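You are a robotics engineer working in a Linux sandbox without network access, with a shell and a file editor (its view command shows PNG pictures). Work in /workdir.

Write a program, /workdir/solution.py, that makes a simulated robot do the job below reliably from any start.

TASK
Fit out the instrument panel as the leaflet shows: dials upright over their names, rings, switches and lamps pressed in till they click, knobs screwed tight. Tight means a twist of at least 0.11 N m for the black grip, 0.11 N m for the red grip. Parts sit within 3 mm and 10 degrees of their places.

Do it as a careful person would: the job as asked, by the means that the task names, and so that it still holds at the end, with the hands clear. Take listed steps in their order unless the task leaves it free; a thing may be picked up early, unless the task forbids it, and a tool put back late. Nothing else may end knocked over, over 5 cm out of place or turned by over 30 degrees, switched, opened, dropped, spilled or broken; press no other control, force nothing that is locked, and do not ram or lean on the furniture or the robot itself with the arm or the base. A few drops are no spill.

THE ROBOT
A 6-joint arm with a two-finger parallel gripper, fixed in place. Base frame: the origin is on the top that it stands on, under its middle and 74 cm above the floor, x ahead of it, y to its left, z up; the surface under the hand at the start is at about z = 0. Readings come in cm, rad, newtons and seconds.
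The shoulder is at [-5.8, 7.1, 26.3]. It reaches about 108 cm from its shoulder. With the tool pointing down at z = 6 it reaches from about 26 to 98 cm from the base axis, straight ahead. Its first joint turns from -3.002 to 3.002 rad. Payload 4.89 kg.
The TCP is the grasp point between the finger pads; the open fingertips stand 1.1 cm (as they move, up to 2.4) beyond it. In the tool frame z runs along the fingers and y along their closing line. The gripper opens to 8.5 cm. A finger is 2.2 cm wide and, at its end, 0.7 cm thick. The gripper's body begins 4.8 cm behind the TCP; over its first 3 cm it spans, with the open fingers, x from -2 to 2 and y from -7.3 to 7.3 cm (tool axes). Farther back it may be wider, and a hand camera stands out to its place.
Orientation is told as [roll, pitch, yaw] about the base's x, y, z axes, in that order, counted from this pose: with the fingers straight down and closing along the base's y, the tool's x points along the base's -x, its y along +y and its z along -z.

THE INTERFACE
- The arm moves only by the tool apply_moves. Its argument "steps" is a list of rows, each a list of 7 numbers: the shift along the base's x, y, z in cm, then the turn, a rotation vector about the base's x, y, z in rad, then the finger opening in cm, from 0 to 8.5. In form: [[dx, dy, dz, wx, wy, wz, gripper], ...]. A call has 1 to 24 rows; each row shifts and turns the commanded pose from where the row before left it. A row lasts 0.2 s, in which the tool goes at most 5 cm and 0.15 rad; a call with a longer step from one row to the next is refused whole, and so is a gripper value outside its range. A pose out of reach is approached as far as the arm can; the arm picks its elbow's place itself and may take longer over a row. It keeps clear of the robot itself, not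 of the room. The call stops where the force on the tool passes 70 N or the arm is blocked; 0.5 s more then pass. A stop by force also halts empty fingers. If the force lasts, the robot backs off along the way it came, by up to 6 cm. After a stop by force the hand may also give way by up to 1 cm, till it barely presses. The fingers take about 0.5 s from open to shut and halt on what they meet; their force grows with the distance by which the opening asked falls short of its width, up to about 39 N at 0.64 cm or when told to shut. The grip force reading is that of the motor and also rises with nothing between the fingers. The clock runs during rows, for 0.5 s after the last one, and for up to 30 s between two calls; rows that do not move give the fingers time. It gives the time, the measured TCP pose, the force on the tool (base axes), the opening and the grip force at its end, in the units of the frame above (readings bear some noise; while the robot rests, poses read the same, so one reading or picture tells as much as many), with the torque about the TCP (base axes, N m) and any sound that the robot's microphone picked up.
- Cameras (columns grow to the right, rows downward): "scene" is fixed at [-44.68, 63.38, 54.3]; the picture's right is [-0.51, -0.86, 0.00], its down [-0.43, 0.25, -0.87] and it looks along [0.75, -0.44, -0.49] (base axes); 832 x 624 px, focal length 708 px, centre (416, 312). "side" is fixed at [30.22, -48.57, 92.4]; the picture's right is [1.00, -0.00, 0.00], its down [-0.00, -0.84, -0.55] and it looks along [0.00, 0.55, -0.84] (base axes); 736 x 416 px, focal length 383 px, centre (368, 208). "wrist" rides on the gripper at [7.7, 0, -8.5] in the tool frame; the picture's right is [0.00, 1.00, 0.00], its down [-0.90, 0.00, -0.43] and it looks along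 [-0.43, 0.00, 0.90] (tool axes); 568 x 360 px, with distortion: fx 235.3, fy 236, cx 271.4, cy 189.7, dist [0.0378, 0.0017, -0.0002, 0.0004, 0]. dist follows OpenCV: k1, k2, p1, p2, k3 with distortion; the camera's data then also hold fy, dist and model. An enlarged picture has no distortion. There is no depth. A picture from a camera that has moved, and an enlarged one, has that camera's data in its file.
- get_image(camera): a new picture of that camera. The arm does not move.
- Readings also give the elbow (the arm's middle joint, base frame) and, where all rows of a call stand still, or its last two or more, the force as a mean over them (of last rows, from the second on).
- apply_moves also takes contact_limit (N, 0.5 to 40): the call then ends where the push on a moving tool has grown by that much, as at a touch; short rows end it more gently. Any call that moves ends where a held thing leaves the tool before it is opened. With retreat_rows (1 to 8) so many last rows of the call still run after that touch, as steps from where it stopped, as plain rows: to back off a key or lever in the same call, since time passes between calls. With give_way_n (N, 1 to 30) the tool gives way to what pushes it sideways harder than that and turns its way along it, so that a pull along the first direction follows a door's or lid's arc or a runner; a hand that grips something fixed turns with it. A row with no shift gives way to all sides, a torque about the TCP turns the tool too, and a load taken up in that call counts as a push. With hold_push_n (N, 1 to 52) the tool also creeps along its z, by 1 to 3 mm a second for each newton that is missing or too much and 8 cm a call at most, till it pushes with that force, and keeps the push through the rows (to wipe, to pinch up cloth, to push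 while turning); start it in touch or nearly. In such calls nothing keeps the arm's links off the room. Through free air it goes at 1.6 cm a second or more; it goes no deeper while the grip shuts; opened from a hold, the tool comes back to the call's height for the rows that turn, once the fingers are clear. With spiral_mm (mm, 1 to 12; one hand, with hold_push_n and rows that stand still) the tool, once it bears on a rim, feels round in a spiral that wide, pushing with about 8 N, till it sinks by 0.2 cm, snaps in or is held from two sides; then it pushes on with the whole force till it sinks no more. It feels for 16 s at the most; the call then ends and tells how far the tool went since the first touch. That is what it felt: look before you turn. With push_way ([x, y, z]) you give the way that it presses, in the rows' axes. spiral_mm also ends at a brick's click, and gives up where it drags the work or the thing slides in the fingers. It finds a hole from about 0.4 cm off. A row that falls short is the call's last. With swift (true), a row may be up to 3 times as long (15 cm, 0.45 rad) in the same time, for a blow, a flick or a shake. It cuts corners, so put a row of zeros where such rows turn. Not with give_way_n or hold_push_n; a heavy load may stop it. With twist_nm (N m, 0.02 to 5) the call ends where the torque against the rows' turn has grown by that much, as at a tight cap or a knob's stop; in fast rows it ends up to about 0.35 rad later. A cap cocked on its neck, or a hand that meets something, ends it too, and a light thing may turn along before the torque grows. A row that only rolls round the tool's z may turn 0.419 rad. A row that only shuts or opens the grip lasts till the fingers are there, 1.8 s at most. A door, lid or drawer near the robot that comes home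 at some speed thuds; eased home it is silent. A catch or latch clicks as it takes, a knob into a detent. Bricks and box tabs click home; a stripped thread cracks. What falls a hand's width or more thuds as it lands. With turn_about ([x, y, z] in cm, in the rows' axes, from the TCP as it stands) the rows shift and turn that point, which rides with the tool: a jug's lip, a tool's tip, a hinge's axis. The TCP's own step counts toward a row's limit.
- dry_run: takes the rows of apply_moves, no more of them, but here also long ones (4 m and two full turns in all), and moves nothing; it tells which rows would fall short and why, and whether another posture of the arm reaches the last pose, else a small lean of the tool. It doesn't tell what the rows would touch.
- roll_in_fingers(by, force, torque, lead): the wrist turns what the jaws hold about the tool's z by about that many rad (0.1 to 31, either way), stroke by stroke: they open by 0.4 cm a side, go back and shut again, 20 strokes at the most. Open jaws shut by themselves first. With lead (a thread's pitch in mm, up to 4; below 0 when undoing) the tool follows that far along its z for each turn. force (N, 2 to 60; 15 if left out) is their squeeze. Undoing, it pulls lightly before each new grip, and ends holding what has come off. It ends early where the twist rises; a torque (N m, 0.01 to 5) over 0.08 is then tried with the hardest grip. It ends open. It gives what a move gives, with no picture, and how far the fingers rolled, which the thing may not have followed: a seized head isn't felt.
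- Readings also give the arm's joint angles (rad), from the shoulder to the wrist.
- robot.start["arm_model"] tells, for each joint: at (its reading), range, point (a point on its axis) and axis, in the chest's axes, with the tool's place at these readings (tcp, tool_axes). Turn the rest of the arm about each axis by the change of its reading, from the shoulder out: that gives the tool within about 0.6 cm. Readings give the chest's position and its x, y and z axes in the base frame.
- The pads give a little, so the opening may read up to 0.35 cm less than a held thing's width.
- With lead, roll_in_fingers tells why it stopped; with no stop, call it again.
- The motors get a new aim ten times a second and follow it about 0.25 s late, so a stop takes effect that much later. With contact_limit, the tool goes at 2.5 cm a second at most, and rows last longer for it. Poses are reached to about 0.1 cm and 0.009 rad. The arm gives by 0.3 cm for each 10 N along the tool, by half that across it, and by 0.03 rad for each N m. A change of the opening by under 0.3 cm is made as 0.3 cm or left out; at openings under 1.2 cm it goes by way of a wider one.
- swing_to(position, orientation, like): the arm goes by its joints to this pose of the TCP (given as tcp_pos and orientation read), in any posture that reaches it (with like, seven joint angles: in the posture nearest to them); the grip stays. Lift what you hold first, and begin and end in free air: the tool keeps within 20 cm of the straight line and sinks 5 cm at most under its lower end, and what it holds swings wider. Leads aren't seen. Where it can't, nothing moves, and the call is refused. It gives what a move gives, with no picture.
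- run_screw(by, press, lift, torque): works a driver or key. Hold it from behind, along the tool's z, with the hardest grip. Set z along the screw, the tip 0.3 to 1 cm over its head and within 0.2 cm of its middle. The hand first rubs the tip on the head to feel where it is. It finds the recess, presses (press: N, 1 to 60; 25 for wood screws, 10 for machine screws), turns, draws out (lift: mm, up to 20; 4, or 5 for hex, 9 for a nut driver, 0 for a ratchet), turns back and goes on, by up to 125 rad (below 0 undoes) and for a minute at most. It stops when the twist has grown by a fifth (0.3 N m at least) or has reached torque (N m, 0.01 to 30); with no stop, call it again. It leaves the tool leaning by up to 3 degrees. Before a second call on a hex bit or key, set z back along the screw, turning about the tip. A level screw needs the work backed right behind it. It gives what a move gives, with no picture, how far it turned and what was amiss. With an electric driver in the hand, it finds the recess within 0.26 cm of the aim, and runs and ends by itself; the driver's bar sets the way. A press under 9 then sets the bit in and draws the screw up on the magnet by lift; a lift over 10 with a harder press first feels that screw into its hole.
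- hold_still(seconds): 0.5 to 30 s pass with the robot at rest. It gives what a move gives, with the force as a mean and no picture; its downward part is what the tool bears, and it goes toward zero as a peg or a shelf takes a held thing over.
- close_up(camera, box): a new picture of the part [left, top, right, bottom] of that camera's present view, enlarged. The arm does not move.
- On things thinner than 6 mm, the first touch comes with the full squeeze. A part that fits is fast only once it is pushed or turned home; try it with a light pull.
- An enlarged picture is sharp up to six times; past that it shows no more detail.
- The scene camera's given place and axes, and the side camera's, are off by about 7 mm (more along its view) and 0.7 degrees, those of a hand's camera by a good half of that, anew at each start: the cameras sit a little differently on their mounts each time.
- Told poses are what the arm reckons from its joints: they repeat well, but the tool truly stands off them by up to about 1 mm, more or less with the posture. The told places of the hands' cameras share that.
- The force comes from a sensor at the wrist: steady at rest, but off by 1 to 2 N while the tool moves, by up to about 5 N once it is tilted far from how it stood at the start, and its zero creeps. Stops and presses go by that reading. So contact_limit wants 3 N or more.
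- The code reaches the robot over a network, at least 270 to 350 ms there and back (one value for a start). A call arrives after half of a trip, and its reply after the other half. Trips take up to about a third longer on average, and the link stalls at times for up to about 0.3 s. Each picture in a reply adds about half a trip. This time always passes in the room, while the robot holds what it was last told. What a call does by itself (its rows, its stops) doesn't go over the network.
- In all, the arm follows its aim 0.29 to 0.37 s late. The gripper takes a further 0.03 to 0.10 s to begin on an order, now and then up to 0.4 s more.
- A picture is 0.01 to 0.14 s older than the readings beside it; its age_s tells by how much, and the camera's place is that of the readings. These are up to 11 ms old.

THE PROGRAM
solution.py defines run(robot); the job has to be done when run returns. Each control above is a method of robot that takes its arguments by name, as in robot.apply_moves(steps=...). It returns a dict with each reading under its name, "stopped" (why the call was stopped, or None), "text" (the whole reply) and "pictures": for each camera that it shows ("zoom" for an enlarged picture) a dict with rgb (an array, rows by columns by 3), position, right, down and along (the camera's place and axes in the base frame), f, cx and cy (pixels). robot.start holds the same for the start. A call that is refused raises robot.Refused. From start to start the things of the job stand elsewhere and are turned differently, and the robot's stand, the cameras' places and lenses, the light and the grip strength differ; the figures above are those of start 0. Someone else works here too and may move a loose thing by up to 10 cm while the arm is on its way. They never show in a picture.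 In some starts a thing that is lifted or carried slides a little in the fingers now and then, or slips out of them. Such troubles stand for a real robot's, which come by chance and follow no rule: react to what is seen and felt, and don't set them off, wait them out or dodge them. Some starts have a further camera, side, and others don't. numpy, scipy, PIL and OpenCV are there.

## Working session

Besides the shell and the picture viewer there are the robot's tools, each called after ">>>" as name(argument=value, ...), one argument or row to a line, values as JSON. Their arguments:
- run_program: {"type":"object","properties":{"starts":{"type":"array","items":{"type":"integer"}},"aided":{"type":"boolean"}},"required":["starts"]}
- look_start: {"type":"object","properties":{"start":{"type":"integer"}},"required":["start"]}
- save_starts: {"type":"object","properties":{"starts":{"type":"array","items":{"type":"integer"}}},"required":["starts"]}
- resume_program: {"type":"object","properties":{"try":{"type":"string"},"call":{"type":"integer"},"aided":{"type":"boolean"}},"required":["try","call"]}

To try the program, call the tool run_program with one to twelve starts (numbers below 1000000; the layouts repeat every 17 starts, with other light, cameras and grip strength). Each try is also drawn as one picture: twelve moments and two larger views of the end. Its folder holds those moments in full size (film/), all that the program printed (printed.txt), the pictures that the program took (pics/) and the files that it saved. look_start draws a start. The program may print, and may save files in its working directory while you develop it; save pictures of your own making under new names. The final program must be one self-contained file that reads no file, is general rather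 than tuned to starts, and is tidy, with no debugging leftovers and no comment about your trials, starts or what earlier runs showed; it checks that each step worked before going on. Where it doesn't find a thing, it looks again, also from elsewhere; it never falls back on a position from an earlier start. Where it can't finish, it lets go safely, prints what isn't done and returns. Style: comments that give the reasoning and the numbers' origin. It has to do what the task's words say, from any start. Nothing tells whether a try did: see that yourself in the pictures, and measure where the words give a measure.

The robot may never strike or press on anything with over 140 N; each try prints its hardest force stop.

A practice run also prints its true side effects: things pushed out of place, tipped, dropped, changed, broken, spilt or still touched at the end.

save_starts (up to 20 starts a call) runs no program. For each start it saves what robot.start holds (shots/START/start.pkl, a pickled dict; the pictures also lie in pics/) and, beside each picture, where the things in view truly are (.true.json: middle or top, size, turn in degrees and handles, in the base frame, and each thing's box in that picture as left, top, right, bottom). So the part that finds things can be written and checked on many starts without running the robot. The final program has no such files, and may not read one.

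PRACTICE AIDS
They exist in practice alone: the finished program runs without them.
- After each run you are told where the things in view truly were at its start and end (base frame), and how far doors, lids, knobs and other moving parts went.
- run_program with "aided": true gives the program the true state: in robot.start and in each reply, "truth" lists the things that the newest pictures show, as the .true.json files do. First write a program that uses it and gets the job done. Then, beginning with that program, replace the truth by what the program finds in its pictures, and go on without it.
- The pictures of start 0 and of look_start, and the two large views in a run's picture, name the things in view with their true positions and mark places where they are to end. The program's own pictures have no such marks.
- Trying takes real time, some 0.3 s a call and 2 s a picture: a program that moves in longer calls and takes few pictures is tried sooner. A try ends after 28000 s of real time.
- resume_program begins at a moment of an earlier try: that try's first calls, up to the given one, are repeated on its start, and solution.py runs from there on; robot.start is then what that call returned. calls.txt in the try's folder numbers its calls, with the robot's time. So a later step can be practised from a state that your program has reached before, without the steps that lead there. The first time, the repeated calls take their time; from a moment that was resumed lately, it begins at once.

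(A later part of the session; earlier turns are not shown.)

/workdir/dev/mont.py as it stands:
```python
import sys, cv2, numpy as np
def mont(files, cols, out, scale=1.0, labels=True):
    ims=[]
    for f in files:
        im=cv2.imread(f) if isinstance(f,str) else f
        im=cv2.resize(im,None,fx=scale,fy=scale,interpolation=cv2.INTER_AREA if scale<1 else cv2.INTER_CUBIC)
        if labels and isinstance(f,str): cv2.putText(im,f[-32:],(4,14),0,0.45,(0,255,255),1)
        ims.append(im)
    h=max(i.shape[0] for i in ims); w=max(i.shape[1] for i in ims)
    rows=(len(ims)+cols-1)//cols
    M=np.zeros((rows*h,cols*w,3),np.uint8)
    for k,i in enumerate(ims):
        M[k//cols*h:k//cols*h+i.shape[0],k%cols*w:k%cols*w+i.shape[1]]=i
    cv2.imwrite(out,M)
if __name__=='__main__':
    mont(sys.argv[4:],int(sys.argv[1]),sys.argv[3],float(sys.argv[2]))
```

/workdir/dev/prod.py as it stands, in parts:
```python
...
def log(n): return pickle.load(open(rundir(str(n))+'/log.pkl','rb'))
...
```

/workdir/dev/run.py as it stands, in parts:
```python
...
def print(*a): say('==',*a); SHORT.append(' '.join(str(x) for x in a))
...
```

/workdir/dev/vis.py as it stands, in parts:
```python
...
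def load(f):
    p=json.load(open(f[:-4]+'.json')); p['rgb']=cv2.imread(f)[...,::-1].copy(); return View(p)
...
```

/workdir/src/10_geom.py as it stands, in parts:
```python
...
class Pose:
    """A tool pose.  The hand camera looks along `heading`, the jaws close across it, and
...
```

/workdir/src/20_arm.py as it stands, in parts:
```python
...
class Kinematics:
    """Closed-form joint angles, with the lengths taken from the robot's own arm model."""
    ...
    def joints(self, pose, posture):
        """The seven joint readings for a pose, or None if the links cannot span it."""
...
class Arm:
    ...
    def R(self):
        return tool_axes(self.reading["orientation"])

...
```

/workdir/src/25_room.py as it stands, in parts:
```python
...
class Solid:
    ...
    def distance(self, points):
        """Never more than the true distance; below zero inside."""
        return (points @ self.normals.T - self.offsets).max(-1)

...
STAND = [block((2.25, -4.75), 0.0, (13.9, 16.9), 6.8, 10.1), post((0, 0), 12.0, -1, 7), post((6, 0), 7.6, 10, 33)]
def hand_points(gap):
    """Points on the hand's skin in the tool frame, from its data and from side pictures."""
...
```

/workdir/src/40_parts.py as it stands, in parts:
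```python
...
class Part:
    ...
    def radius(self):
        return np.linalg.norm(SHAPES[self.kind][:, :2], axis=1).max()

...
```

View /workdir/runs/013_start14/film.png

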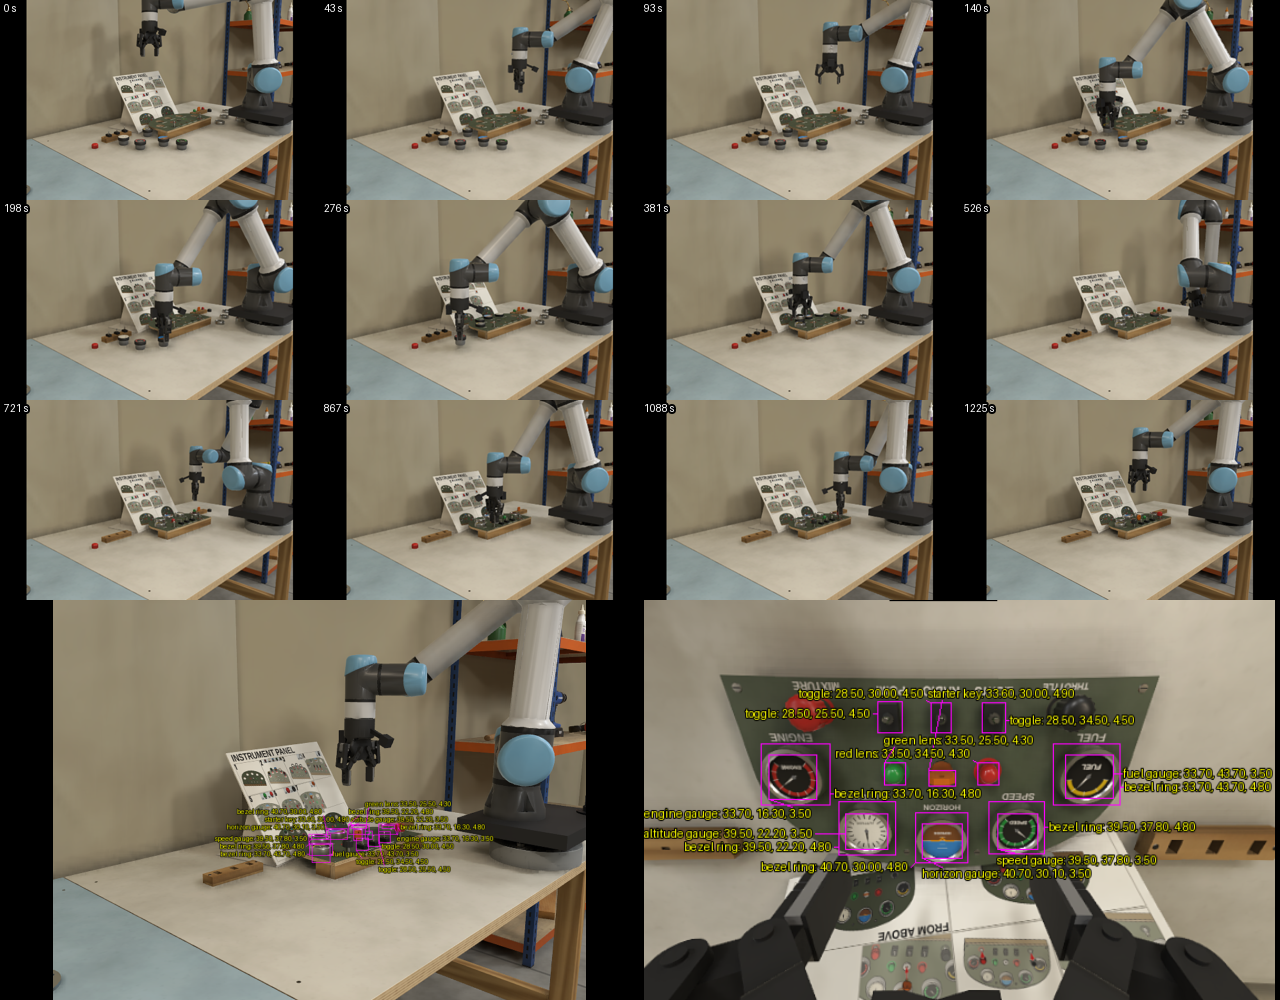

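```bash
cd /workdir && tail -12 runs/013_start13/trace.txt; tail -32 runs/013_start13/calls.txt | cut -c1-220; ls runs/013_start13; cat dev/prod.py dev/show.py dev/lay.py
```

```text
    >> stopped in row 2: the held thing left the tool; the commanded pose is now the measured one
#284 apply rise/press t 470.0 p [39.44, 2.29, 10.37] o [0.0, -0.002, 0.525] F [-0.3, -0.1, 0.1] T [0.03, -0.04, 0.0] gap 4.24 0.1 
== bezel ring 470.0 -1
#286 apply follow/reach t 475.8 p [20.41, -5.31, 11.4] o [-0.002, -0.351, -3.138] F [1.0, 1.7, 0.7] T [-0.23, 0.14, 0.08] gap 8.52 0.1 
   [pic 47 look]
   [pic 48 close_look]
#289 apply grip/pick t 479.1 p [20.42, -5.31, 11.4] o [-0.002, -0.351, -3.14] F [0.9, 1.64, 0.55] T [-0.25, 0.13, 0.1] gap 6.84 0.2 
#290 apply grip/pick t 483.6 p [17.5, -5.41, 3.46] o [-0.002, -0.351, -3.14] F [0.8, 1.4, 1.3] T [-0.18, 0.08, 0.08] gap 6.84 0.0 {'contact_limit': 7}
    >> out of reach, approached as far as the arm can: row 18 (row 18: the arm would meet the robot's body; short by 0.5 cm and 0.0 rad)
#291 apply jaws/grip t 485.2 p [17.5, -5.41, 3.46] o [-0.002, -0.351, -3.14] F [0.87, 1.16, 1.31] T [-0.16, 0.08, 0.06] gap 6.84 0.1 
#292 apply grip/pick t 486.4 p [17.5, -5.41, 3.46] o [-0.002, -0.351, -3.14] F [0.7, 1.3, 1.2] T [-0.18, 0.08, 0.09] gap 6.84 0.1 
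    >> out of reach, approached as far as the arm can: row 1 (row 1: the arm would meet the robot's body; short by 0.5 cm and 0.0 rad)
261 432.9 s close_up
262 434.8 s apply_moves
263 436.6 s apply_moves
264 437.1 s dry_run
265 440.7 s apply_moves
266 441.0 s close_up
267 442.6 s apply_moves
268 443.9 s apply_moves
269 445.3 s apply_moves
270 447.9 s apply_moves
271 450.1 s apply_moves
272 451.5 s apply_moves
273 453.8 s apply_moves
274 455.1 s apply_moves
275 455.6 s dry_run
276 457.1 s apply_moves
277 458.5 s apply_moves
278 459.9 s apply_moves
279 461.3 s apply_moves
280 463.2 s apply_moves
281 465.4 s apply_moves
282 467.6 s apply_moves
283 468.7 s apply_moves
284 470.0 s apply_moves
285 470.4 s dry_run
286 475.8 s apply_moves
287 476.1 s get_image
288 476.9 s close_up
289 479.1 s apply_moves
290 483.6 s apply_moves
291 485.2 s apply_moves
292 486.4 s apply_moves
calls.txt
extra.pkl
film
film.png
log.pkl
pics
printed.txt
short.txt
solution.py
trace.txt
import sys,glob,pickle
sys.path.insert(0,'/workdir/dev')
for _f in sorted(glob.glob('/workdir/src/*.py')): exec(compile(open(_f).read(),_f,'exec'))
from mont import mont
from show import rundir
def log(n): return pickle.load(open(rundir(str(n))+'/log.pkl','rb'))
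def lview(l,err='own'):
    v=View(l['pic'],l['err'] if isinstance(err,str) else err); v.tool_p=l.get('tool_p'); v.tool_R=l.get('tool_R'); v.gap=l.get('gap'); return v
def dortho(v,c,ang,z,hw,hh,res):
    xs=np.arange(-hw,hw+1e-6,res); ys=np.arange(hh,-hh-1e-6,-res)
    P=np.stack(np.meshgrid(xs,ys),-1)@turn2(ang).T+np.asarray(c)[:2]
    return np.clip(sample(v.rgb,v.project(at_height(P,z))),0,255).astype(np.uint8)[...,::-1].copy()

def extra(n): return pickle.load(open(rundir(str(n))+'/extra.pkl','rb'))
def white_of(L): return np.median([bench_colour(l['pic']['rgb'][::4,::4].astype(float)) for l in L if l['tag']=='look_around'],axis=0)
def draw_part(im,v,p,col=(0,255,255),rise=0):
    uv,_=outline(v,p.points+[0,0,rise],40)
    for q in uv: cv2.circle(im,tuple(np.round(q*16).astype(int).tolist()),12,col,-1,cv2.LINE_AA,4)
import sys,pickle,cv2,glob,numpy as np
sys.path.insert(0,'/workdir/dev')
from mont import mont
def rundir(a):
    a=str(a)
    if a=='last': return sorted(glob.glob('/workdir/runs/*'))[-1]
    if ':' in a: n,s=a.split(':'); return '/workdir/runs/%03d_start%s'%(int(n),s)
    return glob.glob('/workdir/runs/%03d_*'%int(a))[0]
if __name__=='__main__':
    cols=int(sys.argv[2]); W=int(sys.argv[3]); ims=[]
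    for run in sys.argv[1].split(','):
        L=pickle.load(open(rundir(run)+'/log.pkl','rb')); idx=[]
        for a in sys.argv[4:]:
            if a[0].isdigit():
                a=a.split('-'); idx+=list(range(int(a[0]),int(a[-1])+1))
            else: idx+=[i for i,l in enumerate(L) if a in l['tag']]
        for i in idx:
            if i>=len(L): continue
            im=L[i]['pic']['rgb'][...,::-1]; s=min(W/im.shape[1],W*.7/im.shape[0]); im=cv2.resize(im,None,fx=s,fy=s,interpolation=cv2.INTER_AREA if s<1 else cv2.INTER_CUBIC)
            cv2.putText(im,'%d %s'%(i,L[i]['tag']),(4,14),0,0.5,(0,255,255),1); ims.append(im)
    mont(ims,cols,'/workdir/dev/m1.png')
import pickle, json, numpy as np, glob
def truth(s):
    T={}
    for f in glob.glob(f'/workdir/shots/{s}/pics/*.true.json'):
        for t in json.load(open(f))['things']:
            T[(t['name'],tuple(t['centre']))]=t
    return list(T.values())
def frame(T):
    k=[t for t in T if t['name']=='starter key'][0]
    a=np.radians(k['yaw']); X=np.array([np.cos(a),np.sin(a)]); Y=np.array([-X[1],X[0]])
    o=np.array(k['centre'][:2])-32*X
    return o,X,Y,a
if __name__=='__main__':
  for s in range(17):
    T=truth(s); o,X,Y,a=frame(T)
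    print(s,'o',o.round(1),'yaw',np.degrees(a).round(),'n',len(T))
    out=[]
    for t in T:
        if 'gauge' in t['name'] or 'ring' in t['name']:
            c=np.array(t['centre'][:2]); r=np.linalg.norm(c-[6,0])
            out.append('%s(%.0f,%.0f|r%.0f%s)'%(t['name'][:2],c[0],c[1],r,'|%d'%((t['yaw']-np.degrees(a)+180)%360-180) if 'gauge' in t['name'] else ''))
    print('   ',' '.join(out))
```

```bash
cd /workdir && grep -n -A45 "^== black knob" runs/013_start14/trace.txt | cut -c1-260 | grep -v "pic "; 
```

```text
484:== black knob 751.6 1
485-#445 apply follow/reach t 755.7 p [42.49, -12.63, 11.53] o [0.0, 0.0, -2.353] F [-0.1, 0.6, 0.6] T [-0.09, -0.01, 0.0] gap 8.5 0.0 
488-#448 apply grip/pick t 760.0 p [42.49, -12.61, 11.52] o [0.0, 0.0, -2.353] F [-0.2, 0.47, 0.51] T [-0.1, -0.03, 0.02] gap 3.98 0.1 
489-#449 apply grip/pick t 761.2 p [42.49, -12.63, 7.39] o [-0.002, 0.0, -2.353] F [0.6, -0.5, 0.3] T [0.09, 0.08, 0.04] gap 3.98 0.1 
490-#450 apply grip/pick t 764.5 p [42.5, -12.64, 2.51] o [-0.004, -0.002, -2.353] F [0.0, -0.1, 0.6] T [0.01, 0.0, 0.03] gap 3.98 0.1 {'contact_limit': 7}
491-#451 apply settle/grip t 765.9 p [42.5, -12.64, 2.51] o [-0.004, -0.002, -2.353] F [0.4, -0.27, 0.79] T [0.02, 0.07, 0.03] gap 3.98 0.1 
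492-#452 apply settle/grip t 767.3 p [42.49, -12.49, 2.52] o [-0.004, -0.002, -2.353] F [0.7, -0.1, 1.0] T [0.02, 0.09, 0.0] gap 3.98 0.0 
493-#453 apply settle/grip t 768.8 p [42.49, -12.5, 2.52] o [-0.004, -0.002, -2.353] F [0.7, 0.1, 1.0] T [0.0, 0.09, 0.01] gap 3.98 0.1 
494-#454 apply jaws/grip t 770.6 p [42.56, -12.56, 2.52] o [-0.004, -0.002, -2.353] F [0.47, -0.4, 0.86] T [0.05, 0.05, 0.02] gap 2.57 38.8 
496-#456 apply grip/pick t 772.9 p [42.53, -12.64, 4.53] o [-0.005, -0.002, -2.353] F [0.3, 0.1, 0.0] T [-0.03, 0.04, 0.0] gap 2.57 38.7 
497-#457 apply grip/pick t 774.8 p [42.52, -12.62, 11.56] o [-0.005, -0.002, -2.353] F [-0.55, 0.08, 0.04] T [0.04, -0.02, 0.01] gap 2.57 38.8 
498-#459 apply follow/reach t 779.5 p [28.06, 40.41, 10.58] o [-0.004, 0.002, -2.092] F [0.5, -0.4, -0.3] T [0.05, 0.07, 0.02] gap 2.57 38.9 
500-==   in hand black knob score 0.74 0.87 at grip [0.02 0.08] slid [-0.02 -0.01] turn 0.0
501-#461 apply settle/seat t 781.5 p [28.09, 40.43, 9.79] o [-0.004, 0.002, -2.092] F [0.1, -0.2, 0.3] T [0.03, 0.01, 0.03] gap 2.57 39.2 
502-#462 apply settle/seat t 782.9 p [28.02, 40.49, 9.75] o [-0.004, 0.002, -2.092] F [0.6, -0.1, 0.7] T [0.01, 0.08, 0.02] gap 2.57 38.8 
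503-#463 apply settle/seat t 784.4 p [28.08, 40.55, 9.75] o [-0.004, 0.002, -2.092] F [0.7, -0.6, 0.4] T [0.08, 0.08, 0.0] gap 2.57 38.3 
504-#464 apply seat/fit t 786.1 p [28.07, 40.56, 9.33] o [-0.004, 0.002, -2.092] F [0.4, -0.2, -0.8] T [0.05, 0.09, 0.01] gap 2.57 38.8 {'contact_limit': 5}
505-    >> stopped in row 4: the force on the tool changed by as much as was asked
506-#465 apply seat/fit t 804.1 p [28.05, 40.55, 8.79] o [-0.01, 0.005, -2.112] F [-0.81, -0.34, 7.1] T [0.22, 0.2, 0.0] gap 2.57 38.6 {'hold_push_n': 10, 'spiral_mm': 4, 'push_way': [0, 0, -1]}
507-    >> the tool went since the first touch: [0.01, -0.02, -0.15]
508-==   seated -0.03 moved [-0.03  0.  ] off [0.02 0.02]
509-#466 roll_ screw/fit t 866.8 p [27.95, 40.48, 8.56] o [0.005, 0.003, -1.927] F [0.33, 0.09, -0.2] T [-0.02, 0.06, 0.02] gap 3.82 0.1 {'by': 24, 'force': 15, 'torque': 0.22, 'lead': 1.0}
510-    >> fingers rolled: 15.533
511-    >> strokes: 6
512-#467 roll_ screw/fit t 929.0 p [27.97, 40.51, 8.23] o [-0.005, -0.012, -1.925] F [0.21, -0.53, -0.04] T [0.07, 0.04, 0.01] gap 3.82 0.1 {'by': 24, 'force': 15, 'torque': 0.22, 'lead': 1.0}
513-    >> fingers rolled: 15.708
514-    >> strokes: 6
515-#468 roll_ screw/fit t 974.1 p [27.97, 40.5, 8.08] o [0.0, 0.01, 0.824] F [0.33, -0.68, -0.15] T [0.05, 0.04, 0.02] gap 3.94 0.0 {'by': 24, 'force': 15, 'torque': 0.22, 'lead': 1.0}
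516-    >> fingers rolled: 6.301
517-    >> strokes: 5
518-    >> stopped: the twist at the wrist rose to the torque asked for
519-==   rolled 37.5 sank 0.71 True
520-#469 apply rise/screw t 975.5 p [27.96, 40.51, 11.81] o [0.0, 0.01, 0.824] F [0.1, -0.1, -0.6] T [0.02, 0.01, 0.0] gap 3.94 0.0 
521-== red knob 975.5 1
522-#471 apply follow/reach t 979.1 p [40.65, 75.54, 11.56] o [0.0, 0.0, -0.002] F [-0.2, -0.5, 0.1] T [0.06, -0.04, 0.01] gap 8.46 0.0 
525-#474 apply grip/pick t 982.3 p [40.74, 75.57, 11.58] o [0.0, 0.0, -0.002] F [0.03, -0.13, -0.52] T [0.03, -0.03, 0.01] gap 3.86 0.0 
526-#475 apply grip/pick t 983.5 p [40.73, 75.64, 7.43] o [0.0, 0.0, -0.002] F [-0.1, -0.6, 0.7] T [0.08, -0.01, 0.03] gap 3.86 0.0 
527-#476 apply grip/pick t 986.7 p [40.72, 75.68, 2.61] o [0.0, 0.0, -0.002] F [0.5, -0.7, -0.3] T [0.08, 0.07, 0.03] gap 3.86 0.1 {'contact_limit': 7}
528-#477 apply settle/grip t 988.1 p [40.72, 75.69, 2.63] o [0.0, 0.0, -0.002] F [0.63, -0.77, -0.29] T [0.12, 0.08, 0.02] gap 3.86 0.0 
529-#478 apply settle/grip t 989.6 p [40.8, 75.61, 2.64] o [0.0, 0.0, -0.002] F [0.5, -0.3, -0.2] T [0.04, 0.06, 0.03] gap 3.86 0.0 
```

```bash
cd /workdir && cat > dev/t14.py <<'EOF'
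from prod import *
S=pickle.load(open('/workdir/shots/13/start.pkl','rb')); K=Kinematics(S); print(K.shoulder,K.upper,K.fore,K.offset,K.wrist,K.hand)
for nm,p,gap in (('13 stop',Pose((17.5,-5.41,3.46),-3.14,-0.351),6.84),('8 hover',Pose((4.46,18.94,11.56),1.316,.197),8.5),('8 stop',Pose((4.21,18.82,11.04),1.316,.197),4.8),('8 grip',Pose((4.26,18.87,4.58),1.316,.197),4.8)):
    sk=hand_points(gap)@p.R.T+p.p
    print(nm,[round(s.distance(sk).min(),2) for s in STAND],K.radius(p.p-K.hand*p.R[:,2]),K.joints(p,-1).round(2))
L=log('13:14'); print([l['truth'] for l in L if l['tag']=='close_look'][2])
EOF
python3 dev/t14.py; grep -n -A22 "^== bezel ring 514" runs/013_start14/trace.txt | cut -c1-200 | grep -v "pic "; grep -rh "fall short" runs/*/printed.txt runs/*/trace.txt 2>/dev/null | head -3 | cut -c1-600
```

```text
[ 6.00e+00 -1.00e-02  2.63e+01] 42.506194422461085 39.1976972434532 13.396666999999999 10.001693000000001 24.209648
13 stop [np.float64(1.1), np.float64(3.7), np.float64(2.4)] 20.542989290842037 [-0.98  0.52  0.    2.51 -0.31 -1.86 -0.95]
8 hover [np.float64(4.25), np.float64(6.13), np.float64(3.93)] 23.538065582762187 [ 0.98  0.24  0.    2.39 -0.7  -1.64  2.81]
8 stop [np.float64(4.42), np.float64(5.77), np.float64(3.88)] 23.423102652227712 [ 0.99  0.25  0.    2.4  -0.68 -1.63  2.82]
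8 grip [np.float64(4.44), np.float64(5.83), np.float64(3.92)] 23.471870909279623 [ 0.99  0.46  0.    2.42 -0.45 -1.63  2.82]
[{'name': 'fuel gauge', 'centre': [33.8, 43.7, 6.8], 'size': [4.8, 4.8, 3.4], 'yaw': -90.0, 'tilt': 0, 'foot_top_z': [5.1, 8.6]}, {'name': 'speed gauge', 'centre': [14.2, 52.0, 1.7], 'size': [4.8, 4.8, 3.4], 'yaw': -120.0, 'tilt': 0, 'foot_top_z': [0.0, 3.4]}, {'name': 'horizon gauge', 'centre': [22.2, 54.3, 1.7], 'size': [4.8, 4.8, 3.4], 'yaw': -106.0, 'tilt': 0, 'foot_top_z': [0.0, 3.4]}, {'name': 'altitude gauge', 'centre': [35.5, 64.8, 1.7], 'size': [4.8, 4.8, 3.4], 'yaw': -50.0, 'tilt': 0, 'foot_top_z': [0.0, 3.4]}, {'name': 'engine gauge', 'centre': [26.6, 63.5, 1.7], 'size': [4.8, 4.8, 3.4], 'yaw': -123.0, 'tilt': 0, 'foot_top_z': [0.0, 3.4]}, {'name': 'starter key', 'centre': [43.5, -2.0, 2.6], 'size': [2.4, 0.6, 4.0], 'yaw': -90.0, 'tilt': 0, 'foot_top_z': [0.6, 4.6]}, {'name': 'bezel ring', 'centre': [22.7, 8.0, 0.8], 'size': [5.5, 5.4, 1.6], 'yaw': -71.0, 'tilt': 0, 'foot_top_z': [0.0, 1.6]}, {'name': 'bezel ring', 'centre': [17.4, -5.6, 0.8], 'size': [5.5, 5.4, 1.6], 'yaw': -81.0, 'tilt': 0, 'foot_top_z': [0.0, 1.6]}, {'name': 'bezel ring', 'centre': [33.3, -18.1, 0.8], 'size': [5.5, 5.4, 1.6], 'yaw': -91.0, 'tilt': 0, 'foot_top_z': [0.0, 1.6]}, {'name': 'bezel ring', 'centre': [36.7, 5.3, 0.8], 'size': [5.5, 5.4, 1.6], 'yaw': -87.0, 'tilt': 0, 'foot_top_z': [0.0, 1.6]}, {'name': 'bezel ring', 'centre': [27.4, -5.0, 0.8], 'size': [5.5, 5.4, 1.6], 'yaw': -81.0, 'tilt': 0, 'foot_top_z': [0.0, 1.6]}, {'name': 'toggle', 'centre': [43.5, 66.5, 2.6], 'size': [1.7, 2.4, 4.0], 'yaw': -90.0, 'tilt': 0, 'foot_top_z': [0.6, 4.6]}, {'name': 'toggle', 'centre': [43.5, 62.0, 2.6], 'size': [1.7, 2.4, 4.0], 'yaw': -90.0, 'tilt': 0, 'foot_top_z': [0.6,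 4.6]}, {'name': 'toggle', 'centre': [43.5, 57.5, 2.6], 'size': [1.7, 2.4, 4.0], 'yaw': -90.0, 'tilt': 0, 'foot_top_z': [0.6, 4.6]}, {'name': 'red lens', 'centre': [43.5, -6.5, 2.4], 'size': [1.9, 1.9, 3.0], 'yaw': -90.0, 'tilt': 0, 'foot_top_z': [0.9, 3.9]}, {'name': 'green lens', 'centre': [43.5, 2.5, 2.4], 'size': [1.9, 1.9, 3.0], 'yaw': -90.0, 'tilt': 0, 'foot_top_z': [0.9, 3.9]}]
316:== bezel ring 514.0 -1
317-#300 apply follow/reach t 517.9 p [20.51, -5.54, 11.44] o [0.002, -0.348, -3.141] F [-1.8, 0.5, -0.3] T [-0.04, -0.24, 0.02] gap 8.5 0.0 
320-#303 apply grip/pick t 521.1 p [20.6, -5.6, 11.43] o [0.002, -0.349, 3.141] F [-1.16, 0.71, -0.23] T [-0.08, -0.15, 0.02] gap 6.83 0.0 
321-#304 apply grip/pick t 526.2 p [17.57, -5.59, 2.48] o [0.002, -0.347, 3.142] F [-1.0, -0.9, 0.2] T [0.14, -0.14, -0.04] gap 6.83 0.1 {'contact_limit': 7}
322-#305 apply settle/grip t 527.6 p [17.56, -5.58, 2.48] o [0.002, -0.347, 3.142] F [-0.99, -0.87, 0.36] T [0.18, -0.17, -0.05] gap 6.83 0.1 
323-#306 apply settle/grip t 529.0 p [17.5, -5.51, 2.48] o [0.003, -0.347, 3.14] F [-1.2, -1.4, 0.4] T [0.22, -0.19, -0.06] gap 6.83 0.0 
324-#307 apply settle/grip t 530.5 p [17.54, -5.56, 2.48] o [0.002, -0.349, 3.141] F [-1.2, -1.2, 0.0] T [0.19, -0.17, -0.06] gap 6.83 0.1 
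325-#308 apply jaws/grip t 532.3 p [17.54, -5.56, 2.49] o [0.002, -0.347, 3.14] F [-0.94, -0.57, 0.13] T [0.1, -0.12, -0.03] gap 5.42 38.6 
327-#310 apply grip/pick t 534.0 p [17.54, -5.56, 3.0] o [0.002, -0.347, 3.14] F [-0.9, 0.2, -0.5] T [-0.01, -0.11, 0.01] gap 5.42 38.6 
328-#311 apply grip/pick t 535.9 p [20.58, -5.52, 11.41] o [0.002, -0.349, 3.142] F [-0.9, -0.4, -0.8] T [0.06, -0.09, -0.03] gap 5.42 38.4 
329-#313 apply follow/reach t 539.4 p [33.96, 16.4, 8.96] o [0.002, -0.347, 3.142] F [-1.1, -0.3, 0.3] T [0.05, -0.17, -0.02] gap 5.42 39.1 
331-==   in hand bezel ring score 0.32 0.37 at grip [0.23 0.07] slid [-0.02  0.03] turn 0.0
332-#315 apply settle/seat t 541.4 p [34.01, 16.4, 8.16] o [0.003, -0.347, 3.14] F [-1.2, -0.3, 0.1] T [0.06, -0.17, -0.02] gap 5.42 38.2 
333-#316 apply settle/seat t 542.8 p [33.92, 16.33, 8.14] o [0.003, -0.347, 3.14] F [-1.1, -0.3, 0.4] T [0.06, -0.18, -0.01] gap 5.42 38.6 
334-#317 apply seat/fit t 545.4 p [33.86, 16.31, 6.61] o [0.003, -0.349, 3.14] F [-2.2, -0.2, 0.3] T [0.05, -0.17, -0.02] gap 5.42 38.6 {'contact_limit': 5}
335-    >> stopped in row 8: the force on the tool changed by as much as was asked
336-==   seated 0.12 moved [-0.06 -0.02] off [-0.08 -0.03]
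337-#318 apply jaws/let_go t 547.2 p [33.86, 16.31, 6.61] o [0.003, -0.349, 3.14] F [-1.55, -0.22, -0.31] T [0.01, -0.19, 0.0] gap 6.44 0.1 
338-#319 apply rise/fit t 548.6 p [33.9, 16.28, 10.53] o [-0.004, -0.353, -3.14] F [-1.4, -0.2, -0.3] T [0.06, -0.16, -0.02] gap 6.44 0.1 
[19.2, -3.7, 2] [0, 0, 0] {'stopped': None, 'text': "would fall short: row 1 (row 1: the arm would meet the robot's body; short by 16.4 cm and 0.0 rad; no clear posture reaches the last pose from here)", 'would fall short': "row 1 (row 1: the arm would meet the robot's body; short by 16.4 cm and 0.0 rad; no clear posture reaches the last pose from here)", 'pictures': {}}
[19.2, -3.7, 2] [0, 0.5, 0] {'stopped': None, 'text': "would fall short: row 1 (row 1: the arm would meet the robot's body; short by 9.5 cm and 0.14 rad; no clear posture reaches the last pose from here; it does with the tool turned by [-0.157, 0.192, 0.087] rad about the base axes)", 'would fall short': "row 1 (row 1: the arm would meet the robot's body; short by 9.5 cm and 0.14 rad; no clear posture reaches the last pose from here; it does with the tool turned by [-0.157, 0.192, 0.087] rad about the base axes)", 'pictures': {}}
[100, 0, 3] [0, 0, 0] {'stopped': None, 'text': 'would fall short: row 1 (row 1: joint 3 at its end (1 is at the shoulder); short by 1.4 cm and 0.0 rad; no clear posture reaches the last pose from here; it does with the tool turned by [0.367, -0.367, 0.0] rad about the base axes)', 'would fall short': 'row 1 (row 1: joint 3 at its end (1 is at the shoulder); short by 1.4 cm and 0.0 rad; no clear posture reaches the last pose from here; it does with the tool turned by [0.367, -0.367, 0.0] rad about the base axes)', 'pictures': {}}
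```

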